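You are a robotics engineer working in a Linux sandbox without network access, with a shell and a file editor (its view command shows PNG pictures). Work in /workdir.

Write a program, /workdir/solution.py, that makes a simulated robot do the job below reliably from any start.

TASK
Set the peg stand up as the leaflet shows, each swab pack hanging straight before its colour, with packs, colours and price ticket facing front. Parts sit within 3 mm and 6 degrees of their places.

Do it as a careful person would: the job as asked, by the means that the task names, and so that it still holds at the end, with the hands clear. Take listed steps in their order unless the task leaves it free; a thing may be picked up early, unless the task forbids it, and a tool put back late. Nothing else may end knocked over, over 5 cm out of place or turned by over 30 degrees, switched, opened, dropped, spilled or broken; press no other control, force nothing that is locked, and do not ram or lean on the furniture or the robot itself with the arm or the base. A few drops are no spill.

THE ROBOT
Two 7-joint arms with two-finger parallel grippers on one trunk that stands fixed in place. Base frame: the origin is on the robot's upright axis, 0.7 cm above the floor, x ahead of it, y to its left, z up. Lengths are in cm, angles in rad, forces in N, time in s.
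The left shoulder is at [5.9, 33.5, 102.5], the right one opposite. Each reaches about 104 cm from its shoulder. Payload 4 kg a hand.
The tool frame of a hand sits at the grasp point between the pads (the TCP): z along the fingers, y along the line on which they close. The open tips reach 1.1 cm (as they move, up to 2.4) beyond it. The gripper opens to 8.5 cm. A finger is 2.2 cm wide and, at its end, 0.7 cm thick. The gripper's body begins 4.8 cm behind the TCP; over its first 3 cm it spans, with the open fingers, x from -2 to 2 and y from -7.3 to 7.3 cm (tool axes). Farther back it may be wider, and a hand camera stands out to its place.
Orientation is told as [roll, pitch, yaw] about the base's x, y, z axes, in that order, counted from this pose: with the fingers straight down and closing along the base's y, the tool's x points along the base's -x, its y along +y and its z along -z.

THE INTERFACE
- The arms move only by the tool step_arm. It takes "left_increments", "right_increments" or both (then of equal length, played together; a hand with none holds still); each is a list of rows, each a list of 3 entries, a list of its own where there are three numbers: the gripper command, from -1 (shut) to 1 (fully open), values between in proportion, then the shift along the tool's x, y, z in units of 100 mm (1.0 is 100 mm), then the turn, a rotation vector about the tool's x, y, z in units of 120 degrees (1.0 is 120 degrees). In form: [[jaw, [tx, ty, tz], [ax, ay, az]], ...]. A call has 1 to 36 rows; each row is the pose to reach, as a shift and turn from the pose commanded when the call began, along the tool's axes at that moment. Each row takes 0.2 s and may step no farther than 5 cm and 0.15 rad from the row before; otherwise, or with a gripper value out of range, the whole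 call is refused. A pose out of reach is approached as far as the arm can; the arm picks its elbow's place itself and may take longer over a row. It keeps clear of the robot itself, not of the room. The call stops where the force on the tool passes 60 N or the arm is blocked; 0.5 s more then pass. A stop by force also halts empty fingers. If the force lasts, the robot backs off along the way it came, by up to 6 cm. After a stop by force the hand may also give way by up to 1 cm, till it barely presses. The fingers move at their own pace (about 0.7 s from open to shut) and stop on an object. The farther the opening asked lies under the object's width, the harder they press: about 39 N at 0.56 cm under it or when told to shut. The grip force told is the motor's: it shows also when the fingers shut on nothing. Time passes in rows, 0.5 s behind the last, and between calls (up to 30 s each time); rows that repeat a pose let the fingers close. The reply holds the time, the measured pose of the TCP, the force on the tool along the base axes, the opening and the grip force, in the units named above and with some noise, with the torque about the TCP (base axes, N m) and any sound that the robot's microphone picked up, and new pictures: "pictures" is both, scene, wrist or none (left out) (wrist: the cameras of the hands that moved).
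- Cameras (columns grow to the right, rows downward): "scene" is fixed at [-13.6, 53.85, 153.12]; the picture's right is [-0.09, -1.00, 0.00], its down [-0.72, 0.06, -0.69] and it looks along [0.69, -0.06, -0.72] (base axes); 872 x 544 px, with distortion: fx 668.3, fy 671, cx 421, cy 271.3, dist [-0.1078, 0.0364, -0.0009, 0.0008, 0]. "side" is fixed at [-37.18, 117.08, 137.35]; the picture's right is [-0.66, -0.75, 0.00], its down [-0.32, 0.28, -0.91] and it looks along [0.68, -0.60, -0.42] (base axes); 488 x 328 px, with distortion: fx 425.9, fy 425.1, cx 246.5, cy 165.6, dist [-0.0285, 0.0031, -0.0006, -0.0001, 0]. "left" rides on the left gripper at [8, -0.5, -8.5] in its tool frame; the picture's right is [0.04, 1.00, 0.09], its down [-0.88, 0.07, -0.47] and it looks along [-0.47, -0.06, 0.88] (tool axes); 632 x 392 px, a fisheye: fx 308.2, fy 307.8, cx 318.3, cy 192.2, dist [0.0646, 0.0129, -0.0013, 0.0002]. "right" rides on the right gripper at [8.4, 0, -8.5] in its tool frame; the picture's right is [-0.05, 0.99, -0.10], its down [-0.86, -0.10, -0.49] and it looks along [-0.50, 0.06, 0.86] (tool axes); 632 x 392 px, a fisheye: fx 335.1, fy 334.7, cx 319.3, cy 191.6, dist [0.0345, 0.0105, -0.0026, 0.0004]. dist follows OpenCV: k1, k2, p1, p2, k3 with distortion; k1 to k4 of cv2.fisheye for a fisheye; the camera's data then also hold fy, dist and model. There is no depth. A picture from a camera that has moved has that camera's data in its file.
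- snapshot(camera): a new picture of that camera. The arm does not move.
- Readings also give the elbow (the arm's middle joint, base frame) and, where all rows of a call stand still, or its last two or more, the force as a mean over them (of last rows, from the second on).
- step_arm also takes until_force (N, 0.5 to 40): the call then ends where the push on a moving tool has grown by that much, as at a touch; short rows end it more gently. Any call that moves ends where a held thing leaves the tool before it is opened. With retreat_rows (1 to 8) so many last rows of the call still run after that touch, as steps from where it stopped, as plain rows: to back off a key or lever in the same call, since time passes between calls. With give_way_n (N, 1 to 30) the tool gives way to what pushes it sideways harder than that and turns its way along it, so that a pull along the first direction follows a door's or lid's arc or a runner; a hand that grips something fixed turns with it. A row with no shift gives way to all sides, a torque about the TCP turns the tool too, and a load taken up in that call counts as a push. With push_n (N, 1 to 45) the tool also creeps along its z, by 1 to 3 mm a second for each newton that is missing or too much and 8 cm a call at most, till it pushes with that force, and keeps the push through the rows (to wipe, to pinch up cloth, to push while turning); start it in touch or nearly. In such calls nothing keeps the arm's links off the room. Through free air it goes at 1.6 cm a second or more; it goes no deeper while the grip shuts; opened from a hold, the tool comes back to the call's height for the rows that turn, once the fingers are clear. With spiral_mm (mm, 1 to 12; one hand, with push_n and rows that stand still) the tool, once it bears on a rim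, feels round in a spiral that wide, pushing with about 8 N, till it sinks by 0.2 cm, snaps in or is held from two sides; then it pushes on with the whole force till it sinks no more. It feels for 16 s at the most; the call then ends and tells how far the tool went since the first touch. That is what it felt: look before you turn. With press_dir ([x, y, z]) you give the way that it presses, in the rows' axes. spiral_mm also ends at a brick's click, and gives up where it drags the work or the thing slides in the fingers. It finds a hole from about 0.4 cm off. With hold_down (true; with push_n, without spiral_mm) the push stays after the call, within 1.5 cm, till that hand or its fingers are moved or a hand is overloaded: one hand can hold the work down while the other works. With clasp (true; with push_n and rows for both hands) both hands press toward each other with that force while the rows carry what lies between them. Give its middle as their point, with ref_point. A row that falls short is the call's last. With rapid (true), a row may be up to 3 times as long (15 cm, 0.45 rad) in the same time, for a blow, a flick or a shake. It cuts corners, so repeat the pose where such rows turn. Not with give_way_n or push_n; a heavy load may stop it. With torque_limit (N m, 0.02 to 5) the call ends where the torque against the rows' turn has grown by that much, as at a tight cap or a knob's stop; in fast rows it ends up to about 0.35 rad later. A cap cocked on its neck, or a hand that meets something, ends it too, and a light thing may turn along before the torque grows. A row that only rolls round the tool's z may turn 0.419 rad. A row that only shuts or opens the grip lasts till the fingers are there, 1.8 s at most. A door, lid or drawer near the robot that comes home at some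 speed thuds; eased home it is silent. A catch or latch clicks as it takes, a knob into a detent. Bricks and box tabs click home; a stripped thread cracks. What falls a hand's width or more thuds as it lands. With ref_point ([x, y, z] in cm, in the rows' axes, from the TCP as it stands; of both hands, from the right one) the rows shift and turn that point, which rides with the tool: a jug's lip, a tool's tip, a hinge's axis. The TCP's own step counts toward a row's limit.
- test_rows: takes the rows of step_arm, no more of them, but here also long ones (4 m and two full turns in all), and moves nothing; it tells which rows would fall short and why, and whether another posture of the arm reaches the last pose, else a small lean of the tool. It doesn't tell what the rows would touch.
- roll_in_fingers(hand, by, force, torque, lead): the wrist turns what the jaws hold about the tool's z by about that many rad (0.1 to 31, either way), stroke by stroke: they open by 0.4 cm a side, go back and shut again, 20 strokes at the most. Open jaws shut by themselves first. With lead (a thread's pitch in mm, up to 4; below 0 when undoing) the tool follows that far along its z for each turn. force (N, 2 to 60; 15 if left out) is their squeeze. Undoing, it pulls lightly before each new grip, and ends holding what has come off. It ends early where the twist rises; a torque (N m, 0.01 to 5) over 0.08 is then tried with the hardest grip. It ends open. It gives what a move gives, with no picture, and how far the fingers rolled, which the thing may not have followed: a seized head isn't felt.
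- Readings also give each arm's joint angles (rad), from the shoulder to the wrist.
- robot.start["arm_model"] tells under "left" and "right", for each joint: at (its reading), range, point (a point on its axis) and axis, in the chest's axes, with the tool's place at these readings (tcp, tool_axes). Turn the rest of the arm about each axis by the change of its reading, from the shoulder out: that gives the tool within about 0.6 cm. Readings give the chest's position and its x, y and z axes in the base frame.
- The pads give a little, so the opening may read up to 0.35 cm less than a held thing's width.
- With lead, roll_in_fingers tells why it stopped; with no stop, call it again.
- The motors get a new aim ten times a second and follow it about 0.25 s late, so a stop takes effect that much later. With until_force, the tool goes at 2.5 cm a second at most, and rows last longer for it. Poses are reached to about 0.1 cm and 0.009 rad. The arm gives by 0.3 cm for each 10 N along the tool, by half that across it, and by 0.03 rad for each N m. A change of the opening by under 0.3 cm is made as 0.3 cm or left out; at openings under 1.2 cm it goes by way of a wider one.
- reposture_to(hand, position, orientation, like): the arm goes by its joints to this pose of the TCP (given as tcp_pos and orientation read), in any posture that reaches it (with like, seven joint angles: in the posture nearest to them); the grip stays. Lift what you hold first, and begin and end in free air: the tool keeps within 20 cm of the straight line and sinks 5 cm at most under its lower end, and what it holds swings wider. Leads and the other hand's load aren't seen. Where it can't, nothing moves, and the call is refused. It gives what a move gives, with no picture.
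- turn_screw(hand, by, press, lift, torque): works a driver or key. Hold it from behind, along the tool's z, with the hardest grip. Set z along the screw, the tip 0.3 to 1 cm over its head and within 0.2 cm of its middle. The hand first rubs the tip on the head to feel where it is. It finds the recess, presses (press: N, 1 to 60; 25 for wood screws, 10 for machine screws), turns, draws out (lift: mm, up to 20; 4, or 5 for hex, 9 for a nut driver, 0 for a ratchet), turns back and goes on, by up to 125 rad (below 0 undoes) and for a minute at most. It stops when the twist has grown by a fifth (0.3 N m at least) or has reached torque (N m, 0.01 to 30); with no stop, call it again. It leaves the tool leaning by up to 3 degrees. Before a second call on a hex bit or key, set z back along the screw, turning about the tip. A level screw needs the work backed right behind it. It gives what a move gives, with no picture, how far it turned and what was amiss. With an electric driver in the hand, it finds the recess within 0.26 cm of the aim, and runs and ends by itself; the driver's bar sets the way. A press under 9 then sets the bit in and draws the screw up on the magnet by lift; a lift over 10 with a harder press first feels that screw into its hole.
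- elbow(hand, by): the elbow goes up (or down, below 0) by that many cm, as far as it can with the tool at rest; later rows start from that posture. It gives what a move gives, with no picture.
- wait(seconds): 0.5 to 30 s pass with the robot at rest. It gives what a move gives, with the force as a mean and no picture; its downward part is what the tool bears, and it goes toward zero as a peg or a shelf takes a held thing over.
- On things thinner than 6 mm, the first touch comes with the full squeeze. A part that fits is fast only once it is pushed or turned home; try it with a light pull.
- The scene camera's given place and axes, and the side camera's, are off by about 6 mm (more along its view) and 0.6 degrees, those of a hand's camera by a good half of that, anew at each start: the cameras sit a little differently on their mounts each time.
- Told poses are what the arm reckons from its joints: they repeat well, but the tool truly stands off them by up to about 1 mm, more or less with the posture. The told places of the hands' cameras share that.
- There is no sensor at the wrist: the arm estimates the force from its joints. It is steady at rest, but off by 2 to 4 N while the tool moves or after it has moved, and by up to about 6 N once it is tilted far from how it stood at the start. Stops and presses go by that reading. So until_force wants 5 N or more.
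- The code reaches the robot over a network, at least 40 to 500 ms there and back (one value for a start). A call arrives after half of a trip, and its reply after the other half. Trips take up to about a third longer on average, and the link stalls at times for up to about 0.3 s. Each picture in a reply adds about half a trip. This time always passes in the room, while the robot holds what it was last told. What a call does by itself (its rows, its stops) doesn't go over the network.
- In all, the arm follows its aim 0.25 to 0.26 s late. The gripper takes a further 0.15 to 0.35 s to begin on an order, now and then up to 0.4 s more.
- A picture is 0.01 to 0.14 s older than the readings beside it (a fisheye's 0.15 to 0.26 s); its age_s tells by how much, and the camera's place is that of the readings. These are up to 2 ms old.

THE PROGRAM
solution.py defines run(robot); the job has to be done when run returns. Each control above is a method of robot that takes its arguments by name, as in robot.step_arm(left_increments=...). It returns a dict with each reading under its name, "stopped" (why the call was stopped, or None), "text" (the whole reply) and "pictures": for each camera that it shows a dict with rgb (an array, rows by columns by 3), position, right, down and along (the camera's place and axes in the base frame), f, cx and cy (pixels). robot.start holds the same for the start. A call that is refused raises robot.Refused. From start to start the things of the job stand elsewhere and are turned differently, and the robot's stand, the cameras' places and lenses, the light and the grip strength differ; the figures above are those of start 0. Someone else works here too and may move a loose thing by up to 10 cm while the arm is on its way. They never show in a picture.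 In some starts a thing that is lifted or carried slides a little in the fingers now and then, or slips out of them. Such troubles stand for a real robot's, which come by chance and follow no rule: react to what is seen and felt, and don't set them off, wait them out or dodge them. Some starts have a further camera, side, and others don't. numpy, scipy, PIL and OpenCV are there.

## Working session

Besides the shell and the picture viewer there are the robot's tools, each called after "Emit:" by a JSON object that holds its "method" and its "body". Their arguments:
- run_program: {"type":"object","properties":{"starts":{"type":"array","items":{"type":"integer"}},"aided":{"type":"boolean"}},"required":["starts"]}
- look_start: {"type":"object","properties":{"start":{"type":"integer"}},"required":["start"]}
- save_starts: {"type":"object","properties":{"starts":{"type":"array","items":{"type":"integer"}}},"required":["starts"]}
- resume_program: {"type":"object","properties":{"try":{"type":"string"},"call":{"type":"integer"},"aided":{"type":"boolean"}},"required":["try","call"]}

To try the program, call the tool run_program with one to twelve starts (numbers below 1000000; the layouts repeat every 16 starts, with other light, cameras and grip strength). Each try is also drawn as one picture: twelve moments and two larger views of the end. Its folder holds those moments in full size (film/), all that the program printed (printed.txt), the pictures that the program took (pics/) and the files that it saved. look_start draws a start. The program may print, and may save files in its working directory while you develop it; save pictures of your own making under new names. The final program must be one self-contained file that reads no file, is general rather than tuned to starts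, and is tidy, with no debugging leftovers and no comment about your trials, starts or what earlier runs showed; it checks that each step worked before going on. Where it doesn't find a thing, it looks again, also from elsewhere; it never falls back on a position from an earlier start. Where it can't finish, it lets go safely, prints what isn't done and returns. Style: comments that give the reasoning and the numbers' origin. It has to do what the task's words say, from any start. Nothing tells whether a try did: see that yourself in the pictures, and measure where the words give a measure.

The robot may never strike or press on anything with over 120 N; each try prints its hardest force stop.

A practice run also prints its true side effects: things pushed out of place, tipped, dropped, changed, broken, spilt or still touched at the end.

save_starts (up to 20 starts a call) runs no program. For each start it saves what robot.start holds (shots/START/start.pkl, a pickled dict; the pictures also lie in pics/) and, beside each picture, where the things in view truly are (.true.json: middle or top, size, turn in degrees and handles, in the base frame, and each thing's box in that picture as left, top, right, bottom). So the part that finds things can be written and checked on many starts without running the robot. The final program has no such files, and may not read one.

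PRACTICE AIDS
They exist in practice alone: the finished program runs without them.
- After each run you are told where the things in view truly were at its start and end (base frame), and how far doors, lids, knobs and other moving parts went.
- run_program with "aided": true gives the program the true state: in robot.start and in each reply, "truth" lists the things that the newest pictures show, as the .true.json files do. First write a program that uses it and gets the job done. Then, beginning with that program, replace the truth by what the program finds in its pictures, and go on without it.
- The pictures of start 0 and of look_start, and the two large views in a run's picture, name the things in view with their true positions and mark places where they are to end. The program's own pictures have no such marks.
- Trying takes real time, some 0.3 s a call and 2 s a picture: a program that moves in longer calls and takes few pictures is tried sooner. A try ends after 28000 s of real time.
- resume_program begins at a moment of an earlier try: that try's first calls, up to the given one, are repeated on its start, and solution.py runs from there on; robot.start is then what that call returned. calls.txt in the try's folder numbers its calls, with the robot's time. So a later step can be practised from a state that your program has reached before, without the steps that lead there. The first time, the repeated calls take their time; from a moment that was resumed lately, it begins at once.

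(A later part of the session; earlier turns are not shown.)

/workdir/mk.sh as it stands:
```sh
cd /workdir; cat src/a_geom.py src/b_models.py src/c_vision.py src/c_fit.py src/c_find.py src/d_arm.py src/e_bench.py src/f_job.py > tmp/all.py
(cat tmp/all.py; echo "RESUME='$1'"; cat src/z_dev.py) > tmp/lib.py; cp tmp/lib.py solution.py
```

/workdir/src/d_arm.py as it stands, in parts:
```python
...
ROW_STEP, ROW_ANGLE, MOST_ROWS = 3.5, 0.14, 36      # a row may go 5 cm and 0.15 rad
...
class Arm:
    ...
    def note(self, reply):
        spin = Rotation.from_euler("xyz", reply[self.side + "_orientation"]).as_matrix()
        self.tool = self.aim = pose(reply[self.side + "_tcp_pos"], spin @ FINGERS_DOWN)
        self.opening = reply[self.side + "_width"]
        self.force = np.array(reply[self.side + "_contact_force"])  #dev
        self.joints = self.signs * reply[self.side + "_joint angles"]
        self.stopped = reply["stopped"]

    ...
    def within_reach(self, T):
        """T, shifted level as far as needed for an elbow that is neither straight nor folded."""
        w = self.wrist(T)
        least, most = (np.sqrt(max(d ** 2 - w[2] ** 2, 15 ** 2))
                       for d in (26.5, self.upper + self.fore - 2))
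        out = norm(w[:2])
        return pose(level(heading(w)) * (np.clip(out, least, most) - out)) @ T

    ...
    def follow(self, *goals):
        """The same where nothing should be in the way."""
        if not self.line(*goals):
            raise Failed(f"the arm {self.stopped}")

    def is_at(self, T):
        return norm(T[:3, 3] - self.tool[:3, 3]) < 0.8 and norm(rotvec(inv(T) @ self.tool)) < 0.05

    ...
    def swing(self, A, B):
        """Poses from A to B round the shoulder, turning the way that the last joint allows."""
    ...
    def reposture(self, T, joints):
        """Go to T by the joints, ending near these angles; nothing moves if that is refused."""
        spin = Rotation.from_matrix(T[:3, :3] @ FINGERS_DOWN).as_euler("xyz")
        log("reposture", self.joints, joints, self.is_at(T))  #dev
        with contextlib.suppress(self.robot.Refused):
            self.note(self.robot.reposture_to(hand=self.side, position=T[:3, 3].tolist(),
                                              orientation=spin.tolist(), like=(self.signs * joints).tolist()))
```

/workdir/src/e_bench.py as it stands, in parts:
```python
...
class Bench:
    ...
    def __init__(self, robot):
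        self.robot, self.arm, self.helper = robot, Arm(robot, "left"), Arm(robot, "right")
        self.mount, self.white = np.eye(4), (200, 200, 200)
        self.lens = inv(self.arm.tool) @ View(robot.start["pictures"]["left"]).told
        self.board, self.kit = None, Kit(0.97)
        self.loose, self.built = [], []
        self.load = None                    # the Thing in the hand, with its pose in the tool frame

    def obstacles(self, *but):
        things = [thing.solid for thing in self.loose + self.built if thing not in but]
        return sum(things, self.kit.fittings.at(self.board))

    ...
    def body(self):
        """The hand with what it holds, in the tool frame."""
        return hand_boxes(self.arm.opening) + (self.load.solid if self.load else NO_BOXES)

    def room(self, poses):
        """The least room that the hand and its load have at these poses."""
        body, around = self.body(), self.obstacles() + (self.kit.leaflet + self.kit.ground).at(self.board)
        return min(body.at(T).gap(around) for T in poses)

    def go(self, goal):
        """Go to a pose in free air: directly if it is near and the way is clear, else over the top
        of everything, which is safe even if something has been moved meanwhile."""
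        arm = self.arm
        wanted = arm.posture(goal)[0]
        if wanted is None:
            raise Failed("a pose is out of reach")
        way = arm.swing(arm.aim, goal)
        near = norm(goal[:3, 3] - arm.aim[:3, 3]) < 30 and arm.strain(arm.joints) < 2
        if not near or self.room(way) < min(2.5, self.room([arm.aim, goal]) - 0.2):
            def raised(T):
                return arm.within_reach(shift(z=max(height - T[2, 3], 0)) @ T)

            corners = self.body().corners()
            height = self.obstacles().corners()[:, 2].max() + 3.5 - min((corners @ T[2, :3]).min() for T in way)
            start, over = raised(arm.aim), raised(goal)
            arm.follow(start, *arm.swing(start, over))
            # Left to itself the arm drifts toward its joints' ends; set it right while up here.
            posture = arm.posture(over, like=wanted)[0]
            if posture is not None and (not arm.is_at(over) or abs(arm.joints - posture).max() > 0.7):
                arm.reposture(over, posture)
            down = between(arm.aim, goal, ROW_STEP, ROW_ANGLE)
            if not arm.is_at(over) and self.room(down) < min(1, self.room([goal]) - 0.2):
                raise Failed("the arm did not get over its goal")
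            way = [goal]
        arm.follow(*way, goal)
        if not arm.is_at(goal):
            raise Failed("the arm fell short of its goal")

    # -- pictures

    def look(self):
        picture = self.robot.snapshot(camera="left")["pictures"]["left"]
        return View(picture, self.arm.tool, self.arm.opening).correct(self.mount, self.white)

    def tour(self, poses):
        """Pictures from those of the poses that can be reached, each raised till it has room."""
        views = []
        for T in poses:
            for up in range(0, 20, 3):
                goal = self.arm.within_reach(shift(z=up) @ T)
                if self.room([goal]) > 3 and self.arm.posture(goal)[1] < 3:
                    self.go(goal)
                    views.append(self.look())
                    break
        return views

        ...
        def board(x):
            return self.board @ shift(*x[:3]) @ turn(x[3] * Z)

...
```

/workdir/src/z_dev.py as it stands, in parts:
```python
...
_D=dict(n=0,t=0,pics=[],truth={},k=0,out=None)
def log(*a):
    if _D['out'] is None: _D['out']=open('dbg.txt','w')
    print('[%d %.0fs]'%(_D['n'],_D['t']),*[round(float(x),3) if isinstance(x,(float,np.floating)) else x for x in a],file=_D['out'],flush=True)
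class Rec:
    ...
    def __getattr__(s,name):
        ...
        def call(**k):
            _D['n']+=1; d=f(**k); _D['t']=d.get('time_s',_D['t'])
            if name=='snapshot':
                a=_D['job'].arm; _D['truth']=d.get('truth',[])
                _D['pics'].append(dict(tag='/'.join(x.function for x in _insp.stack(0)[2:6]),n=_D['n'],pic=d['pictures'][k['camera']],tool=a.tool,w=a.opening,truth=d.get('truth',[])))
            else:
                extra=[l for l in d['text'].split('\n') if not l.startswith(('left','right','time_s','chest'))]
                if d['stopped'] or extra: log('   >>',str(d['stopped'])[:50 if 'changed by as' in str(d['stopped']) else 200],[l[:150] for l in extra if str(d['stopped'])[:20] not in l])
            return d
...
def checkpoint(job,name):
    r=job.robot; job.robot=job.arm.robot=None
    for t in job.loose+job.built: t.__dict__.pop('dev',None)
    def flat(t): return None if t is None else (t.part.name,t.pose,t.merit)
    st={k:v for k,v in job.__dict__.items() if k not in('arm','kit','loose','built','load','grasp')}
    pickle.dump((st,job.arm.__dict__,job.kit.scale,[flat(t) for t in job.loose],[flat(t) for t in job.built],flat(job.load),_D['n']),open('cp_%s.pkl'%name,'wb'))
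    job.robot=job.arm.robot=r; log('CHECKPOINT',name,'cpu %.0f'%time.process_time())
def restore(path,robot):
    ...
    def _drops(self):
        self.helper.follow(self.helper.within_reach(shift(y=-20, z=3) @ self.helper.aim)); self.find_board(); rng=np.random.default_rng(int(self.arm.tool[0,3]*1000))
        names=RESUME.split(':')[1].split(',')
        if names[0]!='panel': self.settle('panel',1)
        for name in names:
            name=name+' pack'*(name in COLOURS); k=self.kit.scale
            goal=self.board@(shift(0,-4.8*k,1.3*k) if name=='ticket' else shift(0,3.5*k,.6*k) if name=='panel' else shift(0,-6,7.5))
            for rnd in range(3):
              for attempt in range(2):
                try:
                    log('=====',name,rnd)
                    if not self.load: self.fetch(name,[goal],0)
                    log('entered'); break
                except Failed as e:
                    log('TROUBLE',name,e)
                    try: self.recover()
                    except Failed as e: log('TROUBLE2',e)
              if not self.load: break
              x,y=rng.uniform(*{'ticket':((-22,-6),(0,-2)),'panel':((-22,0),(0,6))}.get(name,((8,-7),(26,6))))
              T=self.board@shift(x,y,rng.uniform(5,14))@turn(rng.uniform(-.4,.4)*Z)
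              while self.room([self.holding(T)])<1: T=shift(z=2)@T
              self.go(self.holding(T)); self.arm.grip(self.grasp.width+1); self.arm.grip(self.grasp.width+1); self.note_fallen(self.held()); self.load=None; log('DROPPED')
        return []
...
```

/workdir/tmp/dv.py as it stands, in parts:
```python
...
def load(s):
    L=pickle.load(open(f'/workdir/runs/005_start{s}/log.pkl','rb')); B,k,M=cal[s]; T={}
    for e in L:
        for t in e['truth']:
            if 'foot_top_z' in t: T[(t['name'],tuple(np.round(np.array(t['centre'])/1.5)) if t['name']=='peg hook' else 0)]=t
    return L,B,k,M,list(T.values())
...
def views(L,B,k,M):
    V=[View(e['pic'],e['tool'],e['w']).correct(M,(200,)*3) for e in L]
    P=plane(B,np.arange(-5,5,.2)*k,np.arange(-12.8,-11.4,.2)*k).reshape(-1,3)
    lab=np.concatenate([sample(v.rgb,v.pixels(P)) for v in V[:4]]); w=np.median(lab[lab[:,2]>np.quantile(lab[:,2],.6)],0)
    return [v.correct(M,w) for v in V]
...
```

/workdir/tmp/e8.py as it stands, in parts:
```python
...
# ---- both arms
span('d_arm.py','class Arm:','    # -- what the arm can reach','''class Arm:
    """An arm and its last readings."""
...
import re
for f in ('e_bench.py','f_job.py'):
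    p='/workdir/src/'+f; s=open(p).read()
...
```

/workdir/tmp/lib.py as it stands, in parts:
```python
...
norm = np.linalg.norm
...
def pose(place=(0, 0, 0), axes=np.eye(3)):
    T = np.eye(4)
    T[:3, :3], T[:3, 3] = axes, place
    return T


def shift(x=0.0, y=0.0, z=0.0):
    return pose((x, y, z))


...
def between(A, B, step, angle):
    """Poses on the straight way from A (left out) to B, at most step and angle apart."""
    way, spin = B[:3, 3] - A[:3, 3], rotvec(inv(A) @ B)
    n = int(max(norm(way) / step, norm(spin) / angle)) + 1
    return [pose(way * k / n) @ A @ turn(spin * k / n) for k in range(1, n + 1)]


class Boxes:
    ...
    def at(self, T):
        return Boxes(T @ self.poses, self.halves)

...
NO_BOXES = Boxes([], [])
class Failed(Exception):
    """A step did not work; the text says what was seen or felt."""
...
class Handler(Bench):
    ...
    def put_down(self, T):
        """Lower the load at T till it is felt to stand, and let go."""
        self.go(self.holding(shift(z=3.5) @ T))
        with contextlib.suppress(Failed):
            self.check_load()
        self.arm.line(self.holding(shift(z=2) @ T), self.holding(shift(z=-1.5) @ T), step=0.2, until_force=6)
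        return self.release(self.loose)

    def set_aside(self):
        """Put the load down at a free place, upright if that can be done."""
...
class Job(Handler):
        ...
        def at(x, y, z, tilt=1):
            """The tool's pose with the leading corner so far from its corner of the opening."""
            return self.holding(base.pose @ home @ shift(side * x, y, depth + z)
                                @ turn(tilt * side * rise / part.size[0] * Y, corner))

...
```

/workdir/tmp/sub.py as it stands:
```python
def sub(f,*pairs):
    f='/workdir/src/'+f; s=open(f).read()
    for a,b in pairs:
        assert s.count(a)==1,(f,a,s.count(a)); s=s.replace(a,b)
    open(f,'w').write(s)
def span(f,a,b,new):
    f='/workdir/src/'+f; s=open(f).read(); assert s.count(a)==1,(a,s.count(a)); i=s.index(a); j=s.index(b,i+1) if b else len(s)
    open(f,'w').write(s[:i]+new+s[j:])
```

```bash
cd /workdir && python - <<'E'
import sys; sys.path.insert(0,'tmp')
from sub import *
sub('z_dev.py',("job.robot=job.arm.robot=None","job.robot=job.arm.robot=job.helper.robot=None"),("not in('arm','kit'","not in('arm','helper','kit'"),("job.robot=job.arm.robot=r;","job.robot=job.arm.robot=job.helper.robot=r;"))
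E
sh mk.sh drop:orange,ticket; cat tmp/t30.py; cat tmp/t28.py; cat tmp/crops.py
```

```text
from dv import *
import lib
class R: pass
r=R(); r.start=pickle.load(open('/workdir/shots/3/start.pkl','rb'))
J=restore('/workdir/runs/015_start3/cp_end.pkl',r); J.helper=Arm(r,'right'); J.arm=Arm(r,'left'); st,L=runlog('015_start3'); lib.log=lambda *a:print(*a)
print(J.helper.joints,J.helper.posture(J.helper.tool))
p=J.kit.packs['orange']
for a,b,area in ((275,287,AREA),(268,274,np.array([[5,-5],[27,17]]))):
    E=[e for e in L if a<=e['n']<=b]; lib._D['truth']=[e for e in L if e['n']==269][0]['truth']; t=time.time(); J.find(p,[e['v'] for e in E],area); print(time.time()-t)
th=J.loose[-1]; k=J.kit.scale
print(np.array([J.effort(th.pose,g,th) for g in flat_grasps(p,k)]).reshape(5,-1)[:,1::2])
for p in (p,J.kit.ticket):
    H=helper_grasps(p,k); F=flat_grasps(p,k); g2=grasps(p,k)[0]; t=time.time()
    print(np.array([[h.hand().gap(g2.hand()),J.meeting(p,g2,h)[0]] for h in H]).T,time.time()-t)
    print(np.array([min([J.meeting(p,f,h)[0] for h in H if h.hand().gap(f.hand()+g2.hand())>.4]+[9]) for f in F]).reshape(-1,12))
from dv import *
st,L=runlog(sys.argv[1]); a,b=map(int,sys.argv[2:4]); E=[e for e in L if a<=e['n']<=b]; print([e['n'] for e in E])
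tile([show(e['v']) for e in E][:6],3,'a.jpg')
import sys,pickle,cv2,numpy as np,glob,re
# crops.py 'run glob' regex-on-"k tag name" [cols]
ims=[]
for d in sorted(glob.glob('/workdir/runs/'+sys.argv[1])):
    for k,tag,name,j in pickle.load(open(d+'/crops.pkl','rb')):
        if re.search(sys.argv[2],f'{k} {tag} {name}'):
            im=cv2.imdecode(j,1); cv2.putText(im,d.split('start')[-1],(3,314),0,.5,(0,255,255),1,cv2.LINE_AA); ims.append(im)
print(len(ims)); ims=ims[:30]; cols=min(6,len(ims))
while len(ims)%cols: ims.append(ims[0]*0)
cv2.imwrite('/workdir/tmp/a.jpg',np.vstack([np.hstack(ims[i:i+cols]) for i in range(0,len(ims),cols)]))
```

Emit:
{"method": "run_program", "body": {"starts": [9], "aided": true}}

```text
start 9: the program ran to its end; ended at 229 s after 124 calls; force stops 0; side effects: pegs pack2 was dropped, not set down; picture: runs/016_start9/film.png
truly, at the start (base frame, cm): back panel middle [34.0, 75.8, 82.8], turned 140.0 degrees; peg hook middle [14.9, 67.8, 75.5], turned -129.0 degrees; blue swab pack middle [55.1, 35.9, 79.0], turned -40.0 degrees; peg hook middle [42.5, 39.3, 75.5], turned -118.0 degrees; green swab pack middle [68.1, 34.2, 79.0], turned -40.0 degrees; peg hook middle [34.6, 47.2, 75.5], turned 37.0 degrees; orange swab pack middle [64.3, 46.8, 79.0], turned -40.0 degrees; price ticket middle [29.3, 70.4, 75.6], turned 140.0 degrees; stand foot middle [46.3, 53.5, 74.9], turned -40.0 degrees; peg stand board middle [46.3, 53.5, 74.5], turned -40.0 degrees
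truly, at the end (base frame, cm): back panel middle [48.4, 56.1, 83.3], turned -40.0 degrees; peg hook middle [14.9, 67.8, 75.5], turned -129.0 degrees; blue swab pack middle [55.1, 35.9, 79.0], turned -40.0 degrees; peg hook middle [42.5, 39.3, 75.5], turned -118.0 degrees; green swab pack middle [68.1, 34.2, 79.0], turned -40.0 degrees; peg hook middle [34.6, 47.2, 75.5], turned 37.0 degrees; orange swab pack middle [60.2, 32.9, 74.6], turned -26.0 degrees; price ticket middle [29.3, 70.4, 75.6], turned 140.0 degrees; stand foot middle [46.3, 53.5, 74.9], turned -40.0 degrees; peg stand board middle [46.3, 53.5, 74.5], turned -40.0 degrees
The peg stand is set up.
```

```bash
cd /workdir && sed -n '/===== orange/,$p' runs/016_start9/dbg.txt | grep -v busy | cut -c1-230 | head -90
```

```text
[64 131s] ===== orange pack 0
[70 142s] #16 found orange pack m0.19 [18.07  7.17  0.01] [ 0.  -0.   0.1] 0.804 [0.19, 0.19, 0.19] ERR [-0.01 -0.03  0.02] yaw -40/-40.0 tilt 0/0
[70 142s] plan [0.206] 
      [0.276]
[70 142s] chosen 0 0.482 None
[74 149s] #17 hover orange pack m1.00 [18.08  7.18  0.01] [ 0.  -0.   0.1] 0.705 [0.389] 2.0 [ 0.016 -0.004  0.003] ERR [ 0.01 -0.02  0.03] yaw -40/-40.0 tilt 0/0
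[76 155s] gripped 4.18 4.206 [-0.3 -1.3  0. ]
[78 157s] #18 load orange pack m0.75 [18.04  7.12  3.02] [-0.1  0.   0.3] [-0.03  0.02 -0.04] [-0.1 -0.2 -0.1] 0 4.18 ERR [-0.03 -0.07  0.03] yaw -40/-40.0 tilt 0/0
[78 157s] entered
[80 161s]    >> None ['heard: thud']
[81 162s] DROPPED
[81 162s] ===== orange pack 1
[87 170s] #19 found orange pack m0.27 [22.48 -1.61  1.72] [90.  13.8  9.7] 0.61 [0.27, 0.27, 0.27] ERR [-0.1  -0.04  0.02] yaw -25/-26.0 tilt 91/90
[94 182s] #20 found orange pack m0.59 [22.5  -1.65  1.51] [89.1 13.7  9.7] 0.875 [0.59, 0.59, 0.59] ERR [-0.07 -0.1  -0.1 ] yaw -25/-26.0 tilt 90/90
[94 182s] plan [inf] 
      [0.276]
[94 182s] chosen 0 inf None
[94 182s] fallen 0 [inf inf inf inf]
[94 182s] TROUBLE orange pack there is no way to take it as it lies
[96 187s] ===== orange pack 1
[103 196s] #21 found orange pack m0.60 [22.53 -1.65  1.52] [89.4 13.7  9.6] 0.878 [0.6, 0.6, 0.6] ERR [-0.05 -0.1  -0.12] yaw -25/-26.0 tilt 90/90
[103 196s] plan [inf] 
      [0.276]
[103 196s] chosen 0 inf None
[103 196s] fallen 0 [inf inf inf inf]
[103 196s] TROUBLE orange pack there is no way to take it as it lies
[105 200s] ===== ticket 0
[112 214s] #22 found ticket m0.61 [-23.82   1.88   0.05] [   0.     0.5 -180. ] 0.916 [0.61, 0.61, 0.61] ERR [ 0.07 -0.06  0.01] yaw 140/140.0 tilt 0/0
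[112 214s] plan [1.891 1.63  1.396   inf   inf   inf] 
      [  inf   inf   inf 1.789 1.914 2.019]
[112 214s] chosen 0 inf None
[112 214s] fallen 0 [inf inf inf inf]
[112 214s] TROUBLE ticket there is no way to take it as it lies
[114 217s] ===== ticket 0
[120 224s] #23 found ticket m0.55 [-23.82   1.87  -0.01] [  -0.    -0.2 -180. ] 0.859 [0.55, 0.55, 0.55] ERR [ 0.07 -0.05 -0.04] yaw 140/140.0 tilt 0/0
[120 224s] plan [1.944 1.697 1.481   inf   inf   inf] 
      [  inf   inf   inf 1.789 1.914 2.019]
[120 224s] chosen 0 inf None
[120 224s] fallen 0 [inf inf inf inf]
[120 224s] TROUBLE ticket there is no way to take it as it lies
[124 229s] END
[124 229s] CHECKPOINT end cpu 22
```

```bash
cd /workdir && python - <<'E'
import sys; sys.path.insert(0,'tmp')
from sub import *
sub('z_dev.py',("((8,-7),(26,6))","((-12,-11),(2,-9))"),("shift(0,-4.8*k,1.3*k) if name=='ticket'","shift(-14,-9,2*k) if name=='ticket'"))
E
sh mk.sh drop:orange,ticket; cat tmp/dv.py
```

```text
import sys; sys.path.insert(0,'/workdir/tmp')
from lib import *; import pickle,time
np.set_printoptions(precision=2,suppress=True,linewidth=200)
cal=pickle.load(open('/workdir/tmp/cal.pkl','rb'))
def load(s):
    L=pickle.load(open(f'/workdir/runs/005_start{s}/log.pkl','rb')); B,k,M=cal[s]; T={}
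    for e in L:
        for t in e['truth']:
            if 'foot_top_z' in t: T[(t['name'],tuple(np.round(np.array(t['centre'])/1.5)) if t['name']=='peg hook' else 0)]=t
    return L,B,k,M,list(T.values())
def tpose(t,k):
    T=pose(np.r_[t['centre'][:2],t['foot_top_z'][0]])@turn(np.radians(t['yaw'])*Z)
    if t['name']=='peg hook': T=T@shift(y=2.5*k)
    if 'pack' in t['name']: T=T@shift(y=.7*k)
    return T
def views(L,B,k,M):
    V=[View(e['pic'],e['tool'],e['w']).correct(M,(200,)*3) for e in L]
    P=plane(B,np.arange(-5,5,.2)*k,np.arange(-12.8,-11.4,.2)*k).reshape(-1,3)
    lab=np.concatenate([sample(v.rgb,v.pixels(P)) for v in V[:4]]); w=np.median(lab[lab[:,2]>np.quantile(lab[:,2],.6)],0)
    return [v.correct(M,w) for v in V]
def tile(ims,cols,out):
    ims=list(ims)
    while len(ims)%cols: ims.append(ims[0]*0)
    cv2.imwrite(out,np.vstack([np.hstack(ims[i:i+cols]) for i in range(0,len(ims),cols)]))
def crop(v,part,Ts,half=50,k=4,cols=((0,255,0),(0,0,255),(255,255,0)),centre=None):
    c=v.pixels(apply(Ts[0],part.solid.corners().mean(0) if centre is None else centre)[None])[0]
    A=np.array([[k,0,k*(half-c[0])],[0,k,k*(half-c[1])]]); im=cv2.warpAffine((255*(v.rgb*200/v.white/255).clip(0,1)**.7).astype(np.uint8)[:,:,::-1],A,(2*half*k,)*2,flags=cv2.INTER_CUBIC)
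    for T,col in zip(Ts,cols):
        P=part.outline(apply(inv(T),v.camera[:3,3]))[0]
        for p in v.pixels(apply(T,P)): cv2.circle(im,tuple(np.int32((A@np.r_[p,1])*16)),20,col,-1,cv2.LINE_AA,4)
    return im
def runlog(name,cp='end'):
    d='/workdir/runs/'+name; st,arm,k,loose,built,ld,n=pickle.load(open(d+'/cp_%s.pkl'%cp,'rb')); L=pickle.load(open(d+'/log.pkl','rb'))
    for e in L: e['v']=View(e['pic'],e['tool'],e['w']).correct(st['mount'],st['white'])
    st.update(k=k,loose=loose,built=built); return st,L
def show(v): return (255*(v.rgb*200/v.white/255).clip(0,1)**.7).astype(np.uint8)[:,:,::-1].copy()
```

Emit:
{"method": "run_program", "body": {"starts": [10], "aided": true}}

```text
start 10: the program ran to its end; ended at 370 s after 180 calls; force stops 0; side effects: pegs pack2 on the floor; picture: runs/017_start10/film.png
truly, at the start (base frame, cm): back panel middle [30.3, 75.2, 82.7], turned 141.0 degrees; peg hook middle [8.5, 70.7, 74.6], turned -50.0 degrees; blue swab pack middle [52.3, 36.2, 79.0], turned -39.0 degrees; peg hook middle [15.4, 59.3, 75.5], turned 16.0 degrees; green swab pack middle [65.2, 34.9, 79.0], turned -39.0 degrees; peg hook middle [43.5, 38.0, 75.5], turned -138.0 degrees; orange swab pack middle [61.1, 47.2, 79.0], turned -38.0 degrees; price ticket middle [25.9, 69.7, 75.6], turned 141.0 degrees; stand foot middle [43.1, 53.4, 74.9], turned -39.0 degrees; peg stand board middle [43.1, 53.4, 74.5], turned -39.0 degrees
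truly, at the end (base frame, cm): back panel middle [45.2, 56.0, 83.2], turned -39.0 degrees; peg hook middle [8.5, 70.7, 74.6], turned -50.0 degrees; blue swab pack middle [52.3, 36.2, 79.0], turned -39.0 degrees; peg hook middle [15.4, 59.3, 75.5], turned 16.0 degrees; green swab pack middle [65.2, 34.9, 79.0], turned -39.0 degrees; peg hook middle [43.5, 38.0, 75.5], turned -138.0 degrees; orange swab pack middle [52.8, -9.1, 1.6], turned 52.0 degrees; price ticket middle [38.3, 66.7, 74.2], turned 22.0 degrees; battery cover middle [26.1, 75.0, 55.8], turned -39.0 degrees
Nothing is done: the arm stopped in row 28 (left hand): the held thing left the tool; the commanded pose is now the measured one
```

```bash
cd /workdir && sed -n '/===== orange/,$p' runs/017_start10/dbg.txt | grep -v busy | cut -c1-200 | head -70
```

```text
[64 123s] ===== orange pack 0
[71 135s] #15 found orange pack m0.22 [17.93  7.06 -0.05] [ 0.4 -0.   0.2] 0.702 [0.22, 0.22, 0.2] ERR [ 0.04 -0.05 -0.11] yaw -39/-38.0 tilt 0/0
[71 135s] plan [0.216] 
      [0.602]
[71 135s] chosen 0 0.818 None
[75 141s] #16 hover orange pack m1.00 [17.93  7.09 -0.05] [0.4 0.  0.2] 0.705 [0.499] 2.0 [0.021 0.024 0.002] ERR [ 0.05 -0.01 -0.11] yaw -39/-38.0 tilt 0/0
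[77 147s] gripped 4.08 4.158 [-0.7  0.6 -1.5]
[79 149s] #17 load orange pack m0.70 [17.94  7.13  3.07] [ 0.3 -0.   0.4] [ 0.09 -0.02 -0.08] [-0.   0.2 -0. ] 0 4.08 ERR [-0.02 -0.03  0.  ] yaw -38/-38.0 tilt 0/0
[79 149s] entered
[83 157s] DROPPED
[83 157s] ===== orange pack 1
[89 165s] #18 found orange pack m0.48 [ -1.37 -11.14   1.79] [ 97.8 -13.4 -14.7] 0.789 [0.48, 0.47, 0.47] ERR [-0.04 -0.11  0.02] yaw -56/-56.0 tilt 98/98
[95 175s] #19 found orange pack m0.60 [ -1.38 -11.18   1.86] [ 98.1 -15.1 -13.6] 0.859 [0.6, 0.6, 0.6] ERR [-0.06 -0.12  0.03] yaw -57/-56.0 tilt 99/98
[95 175s] plan [inf] 
      [0.602]
[95 175s] chosen 0 inf None
[95 175s] fallen 10 [1.624 1.961 2.07  2.161]
[98 183s] #20 hover orange pack m1.00 [ -1.37 -11.17   1.85] [ 98.  -15.1 -13.6] 0.677 [0.25] 2.0 [ 0.014 -0.004 -0.01 ] ERR [-0.05 -0.12  0.03] yaw -57/-56.0 tilt 99/98
[100 189s] gripped 5.24 5.291 [ 2.5  0.4 -0.2]
[102 191s] #21 load orange pack m0.74 [ -1.44 -11.13   4.65] [ 96.7 -14.9 -13.7] [ 0.09 -0.03  0.16] [ 0.1 -1.4  0. ] 0 5.24 ERR [-0.06 -0.19 -0.15] yaw -57/-56.0 tilt 98/98
[102 191s] ways [1.981 1.86  3.116 3.22 ]
[103 197s] reposture [-0.874  0.489 -0.829  1.566 -0.147  1.161  1.382] [-0.399  0.362 -0.1    1.585 -0.48   1.254  1.68 ] True
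[106 201s] #22 load orange pack m0.82 [ 23.1  -12.67  31.99] [  72.6 -131.3  -48.8] [ 0.15 -0.01  0.07] [ 0.1 -0.4  0.1] 0 5.24 ERR [-0.03  0.06 -0.13] yaw -160/-158.0 tilt 138/138
[107 203s] reposture [-0.553  0.127 -0.065  1.71   0.009  1.302 -2.655] [-0.986  0.154 -0.1    1.805  0.316  0.208  0.599] False
[112 220s] helper 1.52 1.512 [-1.2 -1.   0.1]
[116 228s] reposture [-1.009  0.152 -0.133  1.805  0.379  0.218  0.543] [-0.28   1.152 -0.1    1.339 -1.44  -1.697 -2.283] False
[118 230s]    >> None ['heard: thud, thud']
[119 232s] reposture [-1.016 -0.267 -0.117  1.864  0.056  0.56   0.84 ] [-0.557  0.126 -0.068  1.712  0.01   1.302 -2.658] False
[120 242s] TROUBLE orange pack the right hand did not get to it
[122 245s] ===== orange pack 1
[141 276s] #23 found blue pack m0.27 [17.86 -7.12 -0.01] [-0.4  0.   0.3] 0.83 [0.27, 0.27, 0.2] ERR [-0.04 -0.06 -0.07] yaw -38/-39.0 tilt 0/0
[141 276s] #24 found green pack m0.16 [28.77 -0.07 -0.  ] [-0.5 -0.  -0.1] 0.784 [0.16, 0.16] ERR [-0.02 -0.07 -0.05] yaw -39/-39.0 tilt 0/0
[141 276s] #25 found ticket m0.14 [-23.54   1.83  -0.  ] [ -0.   -0.2 180. ] 0.441 [0.14, 0.13, 0.13] ERR [ 0.1  -0.09 -0.06] yaw 141/141.0 tilt 0/0
[141 276s] #26 found hook m0.32 [ 12.28 -12.2    0.13] [ -0.3  -1.5 -99.4] 0.829 [0.32, 0.26, 0.18] ERR [0.01 0.   0.04] yaw -138/-138.0 tilt 1/0
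[141 276s] #27 found hook m0.26 [-37.29  -5.93  -0.72] [ -0.5  -0.9 -14. ] 0.788 [0.32, 0.26, 0.18] ERR [-0.05 -0.01  0.14] yaw -53/-50.0 tilt 1/0
[154 310s] #28 found blue pack m0.15 [17.84 -7.13 -0.02] [-0.2  0.   0.2] 0.781 [0.15, 0.15, 0.12] ERR [-0.07 -0.09 -0.07] yaw -39/-39.0 tilt 0/0
[154 310s] #29 found green pack m0.22 [28.66  0.05 -0.  ] [  0.    0.1 179.7] 0.852 [0.22, 0.11] ERR [-0.12  1.33 -0.06] yaw 141/-39.0 tilt 0/0
[154 310s] #30 found ticket m0.22 [-23.61   1.99  -0.04] [  0.    0.3 179.6] 0.576 [0.22, 0.22, 0.21] ERR [ 0.04  0.08 -0.09] yaw 141/141.0 tilt 0/0
[154 310s] #31 found hook m0.34 [-37.37  -5.88  -0.68] [ -0.1   0.7 -12.5] 0.87 [0.34, 0.32, 0.21] ERR [-0.02  0.02  0.17] yaw -51/-50.0 tilt 1/0
[154 310s] #32 found hook m0.32 [ 12.22 -12.21   0.08] [ -0.4   0.5 -98.9] 0.758 [0.34, 0.32, 0.21] ERR [-0.02 -0.07  0.05] yaw -138/-138.0 tilt 1/0
[154 310s] TROUBLE orange pack it was not found
[156 321s] ===== ticket 0
[163 332s] #33 found ticket m0.52 [-23.64   1.87   0.01] [  0.    0.2 179.9] 0.88 [0.52, 0.52, 0.52] ERR [ 0.01 -0.05 -0.05] yaw 141/141.0 tilt 0/0
[163 332s] plan [1.95  1.701 1.485   inf   inf   inf] 
      [0.99  1.002 1.07  0.973 0.986 1.006]
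[163 332s] chosen 2 2.555 None
[167 341s] #34 hover ticket m1.00 [-23.64   1.9    0.01] [  0.    0.3 179.9] 0.885 [0.72] 2.0 [ 0.021  0.026 -0.001] ERR [ 0.01 -0.01 -0.05] yaw 141/141.0 tilt 0/0
[169 345s] gripped 0.28 0.283 [-1.   2.1  1.3]
[171 347s] #35 load ticket m0.81 [-23.54   1.78   2.86] [   1.1   -0.4 -179.9] [ 0.03 -0.01 -0.  ] [ 0.1  0.5 -0. ] 0 0.28 ERR [ 0.1   0.01 -0.2 ] yaw 141/141.0 tilt 1/0
[171 347s] entered
[172 354s]    >> stopped in row 28 (left hand): the held thing left the tool; the commanded pose is now the measured one ['heard: thud']
[175 360s] #36 load ticket m0.00 [-42.49  -3.78   2.53] [  -0.6   -0.1 -134.9] [ 0.  0. -0.] [0. 0. 0.] 0 0.0 ERR [-30.38 -11.11   3.87] yaw -174/22.0 tilt 0/103
[180 370s] END
[180 370s] CHECKPOINT end cpu 40
```

View /workdir/runs/017_start10/film.png

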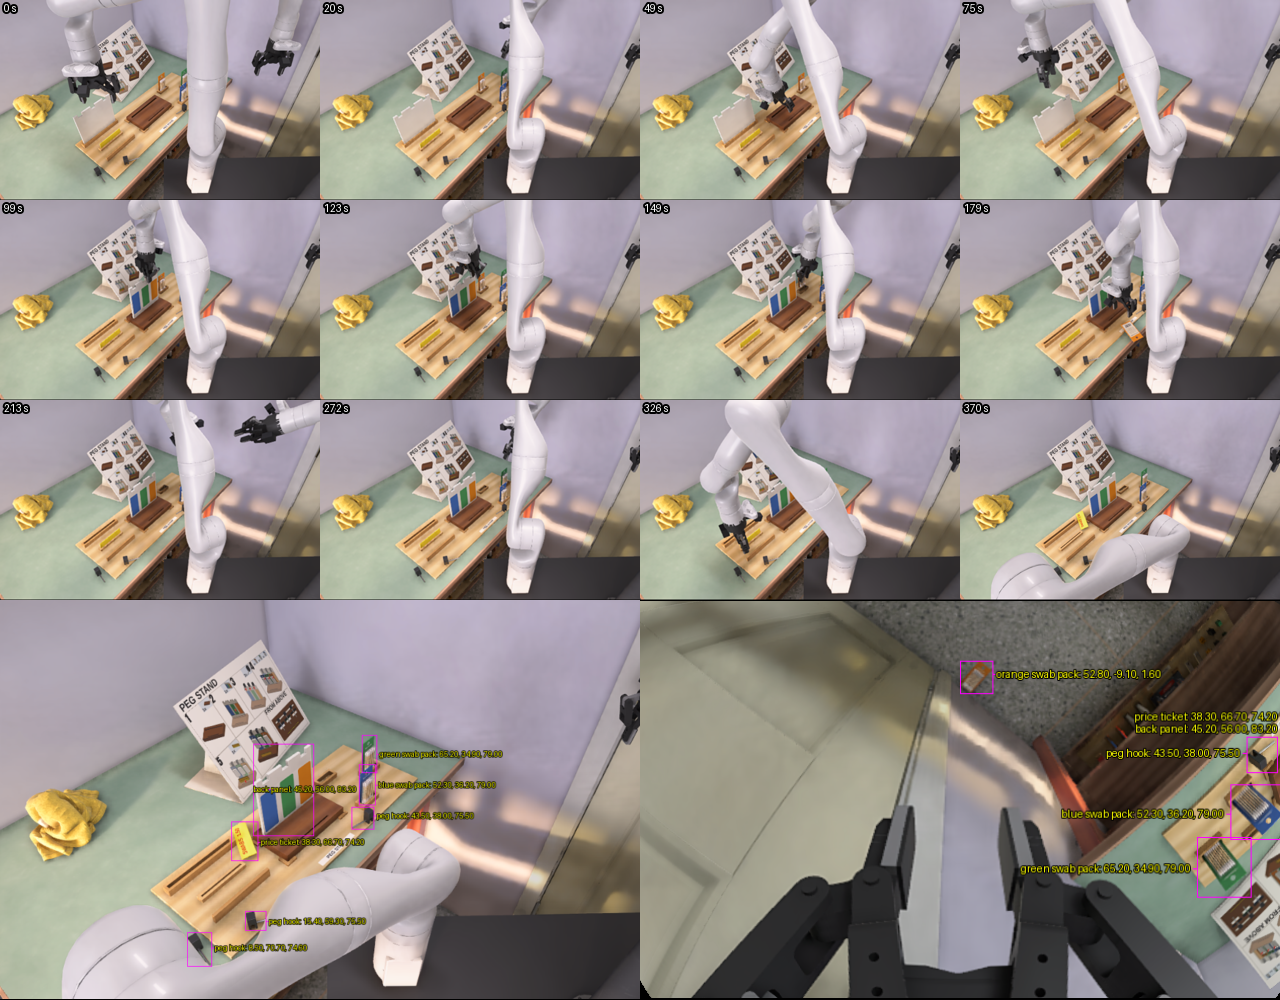

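```bash
cd /workdir && grep -B3 -A2 "left the tool" runs/01[2-7]*/dbg.txt | grep -v busy | cut -c6-190 | head -70; grep -c gripped runs/01[2-7]*/dbg.txt | tr '\n' ' '
```

```text
013_start0/dbg.txt-[66 117s] #18 hover hook m1.00 [-33.22  -3.24   0.22] [  2.5   0.5 179.5] 0.793 [0.619] 2.0 [0.05  0.007 0.003] ERR [-0.08 -0.02  0.04] yaw 131/130.0 tilt 2/0
013_start0/dbg.txt-[68 122s] gripped 1.87 1.868 [-0.6 -0.1  1.4]
013_start0/dbg.txt-[70 124s] #19 load hook m0.82 [-33.26  -3.29   2.97] [  1.1   1.3 179.3] [ 0.05 -0.    0.35] [ 0. -1. -0.] [0.458] 1.87 ERR [-0.07  0.02  0.16] yaw 131/130.0 tilt 1/1
013_start0/dbg.txt:[71 126s]    >> stopped in row 8 (left hand): the held thing left the tool; the commanded pose is now the measured one ['heard: thud']
013_start0/dbg.txt:[71 126s] TROUBLE hook the arm was stopped on its way (stopped in row 8 (left hand): the held thing left the tool; the commanded pose is now the measured one)
013_start0/dbg.txt-[73 129s] ===== hook 1
013_start0/dbg.txt-[79 136s] #20 found hook m0.27 [-32.94   2.17   1.  ] [-112.5   26.3  113. ] 0.783 [0.27, 0.24, 0.16] ERR [-0.01 -0.04 -0.16] yaw 135/-126.0 tilt 90/90

013_start5/dbg.txt-[130 258s] #36 hover hook m1.00 [ 0.94 10.42  0.02] [  0.2   1.2 -97.1] 0.741 [0.534] 2.0 [-0.038 -0.038  0.015] ERR [-0.11  0.1   0.05] yaw -148/-148.0 tilt 1/0
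013_start5/dbg.txt-[132 264s] gripped 1.76 1.752 [ 0.1 -1.8  0.3]
013_start5/dbg.txt-[134 266s] #37 load hook m0.55 [ 0.84 10.3   2.77] [ -0.7   0.4 -97. ] [-0.07  0.01  0.22] [-0.  -1.2  0.1] [0.581] 1.76 ERR [-0.07  0.03 -0.2 ] yaw -148/-147.0 tilt 
013_start5/dbg.txt:[135 267s]    >> stopped in row 4 (left hand): the held thing left the tool; the commanded pose is now the measured one []
013_start5/dbg.txt:[135 267s] TROUBLE hook the arm was stopped on its way (stopped in row 4 (left hand): the held thing left the tool; the commanded pose is now the measured one)
013_start5/dbg.txt-[137 270s] ===== hook 1
013_start5/dbg.txt-[143 279s] #38 found hook m0.55 [ 0.72 10.98  0.12] [ -0.    0.8 -91. ] 0.938 [0.55, 0.41, 0.11] ERR [-0.03  0.04  0.15] yaw -142/-142.0 tilt 1/0

015_start3/dbg.txt-[260 520s] #71 hover orange pack m1.00 [17.75  7.09 -0.09] [0.2 0.  0.3] 0.788 [0.484] 2.0 [-0.015  0.014  0.006] ERR [-0.04 -0.02 -0.11] yaw -50/-51.0 tilt 0/0
015_start3/dbg.txt-[262 527s] gripped 4.04 4.134 [-0.3 -0.6  1.3]
015_start3/dbg.txt-[264 529s] #72 load orange pack m0.73 [17.79  7.23  3.05] [ 1.   0.1 -0.1] [ 0.13 -0.02 -0.14] [0.  0.9 0. ] 0 4.04 ERR [-0.07  0.1   0.03] yaw -51/-51.0 tilt 1/0
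015_start3/dbg.txt:[265 532s]    >> stopped in row 7 (left hand): the held thing left the tool; the commanded pose is now the measured one ['heard: thud']
015_start3/dbg.txt:[265 532s] TROUBLE orange pack the arm was stopped on its way (stopped in row 7 (left hand): the held thing left the tool; the commanded pose is now the measured one)
015_start3/dbg.txt-[267 536s] ===== orange pack 1
015_start3/dbg.txt-[287 574s] #73 found ticket m0.17 [-23.33   1.86   0.01] [ 0.2 -0.  -0.2] 0.524 [0.17, 0.16, 0.16] ERR [-0.06 -0.1  -0.09] yaw -51/129.0 tilt 0/0

017_start10/dbg.txt-[169 345s] gripped 0.28 0.283 [-1.   2.1  1.3]
017_start10/dbg.txt-[171 347s] #35 load ticket m0.81 [-23.54   1.78   2.86] [   1.1   -0.4 -179.9] [ 0.03 -0.01 -0.  ] [ 0.1  0.5 -0. ] 0 0.28 ERR [ 0.1   0.01 -0.2 ] yaw 141/141.0 tilt
017_start10/dbg.txt-[171 347s] entered
017_start10/dbg.txt:[172 354s]    >> stopped in row 28 (left hand): the held thing left the tool; the commanded pose is now the measured one ['heard: thud']
017_start10/dbg.txt-[175 360s] #36 load ticket m0.00 [-42.49  -3.78   2.53] [  -0.6   -0.1 -134.9] [ 0.  0. -0.] [0. 0. 0.] 0 0.0 ERR [-30.38 -11.11   3.87] yaw -174/22.0 tilt 0/103
017_start10/dbg.txt-[180 370s] END
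runs/012_start0/dbg.txt:3 runs/012_start9/dbg.txt:8 runs/013_start0/dbg.txt:7 runs/013_start2/dbg.txt:8 runs/013_start5/dbg.txt:6 runs/013_start6/dbg.txt:7 runs/014_start1/dbg.txt:7 runs/014_start14/dbg.txt:3 runs/014_start3/dbg.txt:10 runs/014_start4/dbg.txt:9 runs/014_start7/dbg.txt:10 runs/014_start8/dbg.txt:1 runs/015_start14/dbg.txt:9 runs/015_start3/dbg.txt:8 runs/015_start8/dbg.txt:3 runs/016_start9/dbg.txt:2 runs/017_start10/dbg.txt:4 
```

```bash
cd /workdir && ls runs | tail -3 && grep -n "def \|^class " src/f_job.py | sed -n 1,40p && grep -n "reposture" runs/017_start10/calls.txt | cut -c1-260
```

```text
015_start8
016_start9
017_start10
10:class Grasp:
17:    def __init__(self, tips, fingers, camera, width, cost=0.0, squeeze=0.8, back=5.5, grazes=0):
22:    def hand(self):
28:def leaning(side, degrees):
33:def grasps(part, scale):
58:def flat_grasps(part, scale):
74:def helper_grasps(part, scale):
85:class Handler(Bench):
88:    def __init__(self, robot):
93:    def effort(self, T, grasp, but=None):
107:    def plan(self, thing, goals):
125:    def rests(self, thing):
134:    def grip(self, thing, grasp, doubt=0.05):
158:    def take(self, thing, grasp, lift=3.0):
164:    def empty(self):
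168:    def check_load(self, hanging=True):
191:    def holding(self, T):
195:    def held(self):
201:    def release(self, things):
210:    def put_down(self, T):
218:    def set_aside(self):
227:    def meeting(self, part, grasp, helping):
243:    def reach_in(self, tool):
253:    def hand_over(self, onward):
285:    def dismiss(self, helping, parked, joints):
292:    def pick_up_fallen(self, thing, goals):
307:    def locate(self, name, skip):
322:    def fetch(self, name, goals, skip):
354:class Job(Handler):
357:    def on_stand(self, name):
360:    def places(self, name):
376:    def pivot(self):
380:    def lean(self):
384:    def rocked(self, angle):
388:    def note_rocking(self, angle):
394:    def measure(self, base, views):
417:    def square_up(self):
440:    def tap(self, T):
455:    def seat(self, base, home):
468:        def at(x, y, z, tilt=1):
104:104 199.7 s reposture_to
108:108 213.2 s reposture_to
119:119 242.4 s reposture_to
```

```bash
cd /workdir && grep -h reposture runs/01[45]*/dbg.txt | awk '{print $NF}' | sort | uniq -c; grep -h reposture runs/01[45]*/dbg.txt | cut -d']' -f2- | shuf -n 12 --random-source=solution.py; grep -h "fell short\|falls short\|out of reach" runs/01[2-7]*/dbg.txt | cut -c1-250 | head -5; python -c "
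import pickle;s=pickle.load(open('shots/3/start.pkl','rb'));print(s['arm_model']['right']['range'],s['arm_model']['left']['range'])"; grep -rl test_rows src* runs/*/calls.txt | head
```

```text
     13 True
 reposture [ 0.087  0.232  0.862  1.955 -0.206  1.045 -1.794] [-0.534  0.189  0.1    1.932 -0.022  1.022 -2.019] True
 reposture [-0.086  0.127  0.937  2.014 -0.183  0.799  0.223] [-0.912  0.105  0.     1.993 -0.007  0.782  0.022] True
 reposture [ 0.112  0.496 -0.122  1.733  0.286  1.679 -2.902] [ 0.6    0.552  0.6    1.735  0.111  1.613 -2.575] True
 reposture [-0.895  0.665 -0.923  1.457  0.248  1.059  0.929] [-0.429  0.494 -0.1    1.471 -0.312  1.085  1.363] True
 reposture [-0.988  0.518 -0.883  1.653  0.194  0.972  0.838] [-0.475  0.37  -0.1    1.671 -0.269  0.991  1.248] True
 reposture [ 0.452  0.538  0.852  1.529 -0.417  1.267 -0.077] [-0.079  0.447  0.     1.505  0.     1.189 -0.452] True
 reposture [-0.089  0.129  0.929  2.016 -0.18   0.796  0.22 ] [-0.912  0.106  0.     1.994 -0.007  0.779  0.022] True
 reposture [ 0.11   0.307  0.222  2.053  0.241  0.009 -0.34 ] [ 0.179  0.319  0.3    2.046 -1.073  0.015  0.955] True
 reposture [-1.782  0.33  -1.114  1.906  0.335  1.108  1.665] [-0.994  0.156 -0.1    1.928  0.018  1.059  2.008] True
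 reposture [-1.098  0.686 -1.051  1.513  0.3    1.084  0.986] [-0.565  0.459 -0.1    1.538 -0.344  1.096  1.512] True
 reposture [ 0.159  0.15   0.724  1.939 -0.12   1.093  1.147] [-0.463  0.139  0.     1.917  0.     1.086  0.99 ] True
 reposture [ 0.305  0.574  0.89   1.48  -0.119  1.389 -1.859] [-0.163  0.472  0.1    1.459  0.238  1.408 -2.214] True
[102 232s] TROUBLE hook the arm fell short of its goal
[142 245s] TROUBLE hook the arm fell short of its goal
[145 249s] TROUBLE hook the arm fell short of its goal
[148 252s] TROUBLE hook the arm fell short of its goal
[151 255s] TROUBLE hook the arm fell short of its goal
[[-3.05433, 3.05433], [-2.19911, 2.19911], [-3.05433, 3.05433], [0.03491, 2.53073], [-3.05433, 3.05433], [-2.04204, 2.04204], [-3.05433, 3.05433]] [[-3.05433, 3.05433], [-2.19911, 2.19911], [-3.05433, 3.05433], [0.03491, 2.53073], [-3.05433, 3.05433], [-2.04204, 2.04204], [-3.05433, 3.05433]]
```

```bash
cd /workdir && cp -r src src_017 && python - <<'E'
import sys; sys.path.insert(0,'tmp')
from sub import *
span('e_bench.py','    def go(self, goal):','    # -- pictures','''    def way_over(self, goal, height, round_front=False):
        """The poses of a way to over the goal, with all of the hand and its load above this height."""
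        arm, corners = self.arm, self.body().corners()
        height -= min((corners @ T[2, :3]).min() for T in arm.swing(arm.aim, goal))
        stops = [arm.within_reach(shift(z=max(height - T[2, 3], 0)) @ T) for T in (arm.aim, goal)]
        if round_front:
            along = self.board[:3, 0]
            stops.insert(1, arm.within_reach(pose((stops[0] - stops[1])[:3, 3] @ along * along) @ stops[1]))
        return sum(map(arm.swing, stops, stops[1:]), between(arm.aim, stops[0], ROW_STEP, ROW_ANGLE))

    def low_ways(self, goal):
        """The direct way if it is short. A load is also carried low and round the stand rather
        than over it; from 7 cm on it clears the hooks and the ticket wherever they are."""
        if norm(goal[:3, 3] - self.arm.aim[:3, 3]) < 30:
            yield self.arm.swing(self.arm.aim, goal)
        for height, round_front in itertools.product((7, 11, 15) if self.load else (), (False, True)):
            way = self.way_over(goal, self.board[2, 3] + height, round_front)
            yield way + between(way[-1], goal, ROW_STEP, ROW_ANGLE)

    def go(self, goal):
        """Go to a pose in free air: by a low way if one is clear, else over the top of everything,
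        which is safe even if something has been moved meanwhile."""
        arm = self.arm
        wanted, strain = arm.posture(goal)
        if wanted is None:
            raise Failed("a pose is out of reach")
        enough = min(2.5, self.room([arm.aim, goal]) - 0.2)
        for way in self.low_ways(goal) if arm.strain(arm.joints) < max(2, strain + 1) else ():
            if self.room(way) > enough and all(arm.posture(T)[1] < max(3, strain + 1) for T in way[::3]):
                self.load and log("low way", len(way), max(T[2, 3] for T in way) - self.board[2, 3], enough)  #dev
                arm.follow(*way, goal)
                if arm.is_at(goal) and arm.strain(arm.joints) < strain + 2:
                    return
                break
        way = self.way_over(goal, self.obstacles().corners()[:, 2].max() + 3.5)
        arm.follow(*way)
        # Left to itself the arm drifts toward its joints' ends; set it right while up here.
        over = way[-1]
        posture = arm.posture(over, like=wanted)[0]
        if posture is not None and (not arm.is_at(over) or abs(arm.joints - posture).max() > 0.7):
            arm.reposture(over, posture)
        if not arm.is_at(over) and self.room(between(arm.aim, goal, ROW_STEP, ROW_ANGLE)) < min(1, enough):
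            raise Failed("the arm did not get over its goal")
        arm.follow(goal, goal)
        if not arm.is_at(goal):
            raise Failed("the arm fell short of its goal")

''')
sub('e_bench.py',('''                    self.go(goal)
                    views.append(self.look())
''','''                    with contextlib.suppress(Failed):
                        self.go(goal)
                    if self.arm.stopped:
                        raise Failed(f"the arm {self.arm.stopped}")
                    views.append(self.look())
'''),
('''        self.load = None                    # the Thing''','''        self.guest = NO_BOXES               # the right hand, while it is over the board
        self.load = None                    # the Thing'''),
("return sum(things, self.kit.fittings.at(self.board))","return sum(things, self.kit.fittings.at(self.board) + self.guest)"))
sub('d_arm.py',('''        with contextlib.suppress(self.robot.Refused):
            self.note(self.robot.reposture_to(''','''        with contextlib.suppress(self.robot.Refused):
            self.note(self.robot.reposture_to('''))
sub('z_dev.py',("_D['n']+=1; d=f(**k); _D['t']","_D['n']+=1\n            try: d=f(**k)\n            except s.Refused as e: log('   REFUSED',name,str(e)[:300]); raise\n            _D['t']"))
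E
python tmp/crops.py '017_start10' 'found ticket|load orange'
```

```text
15
```

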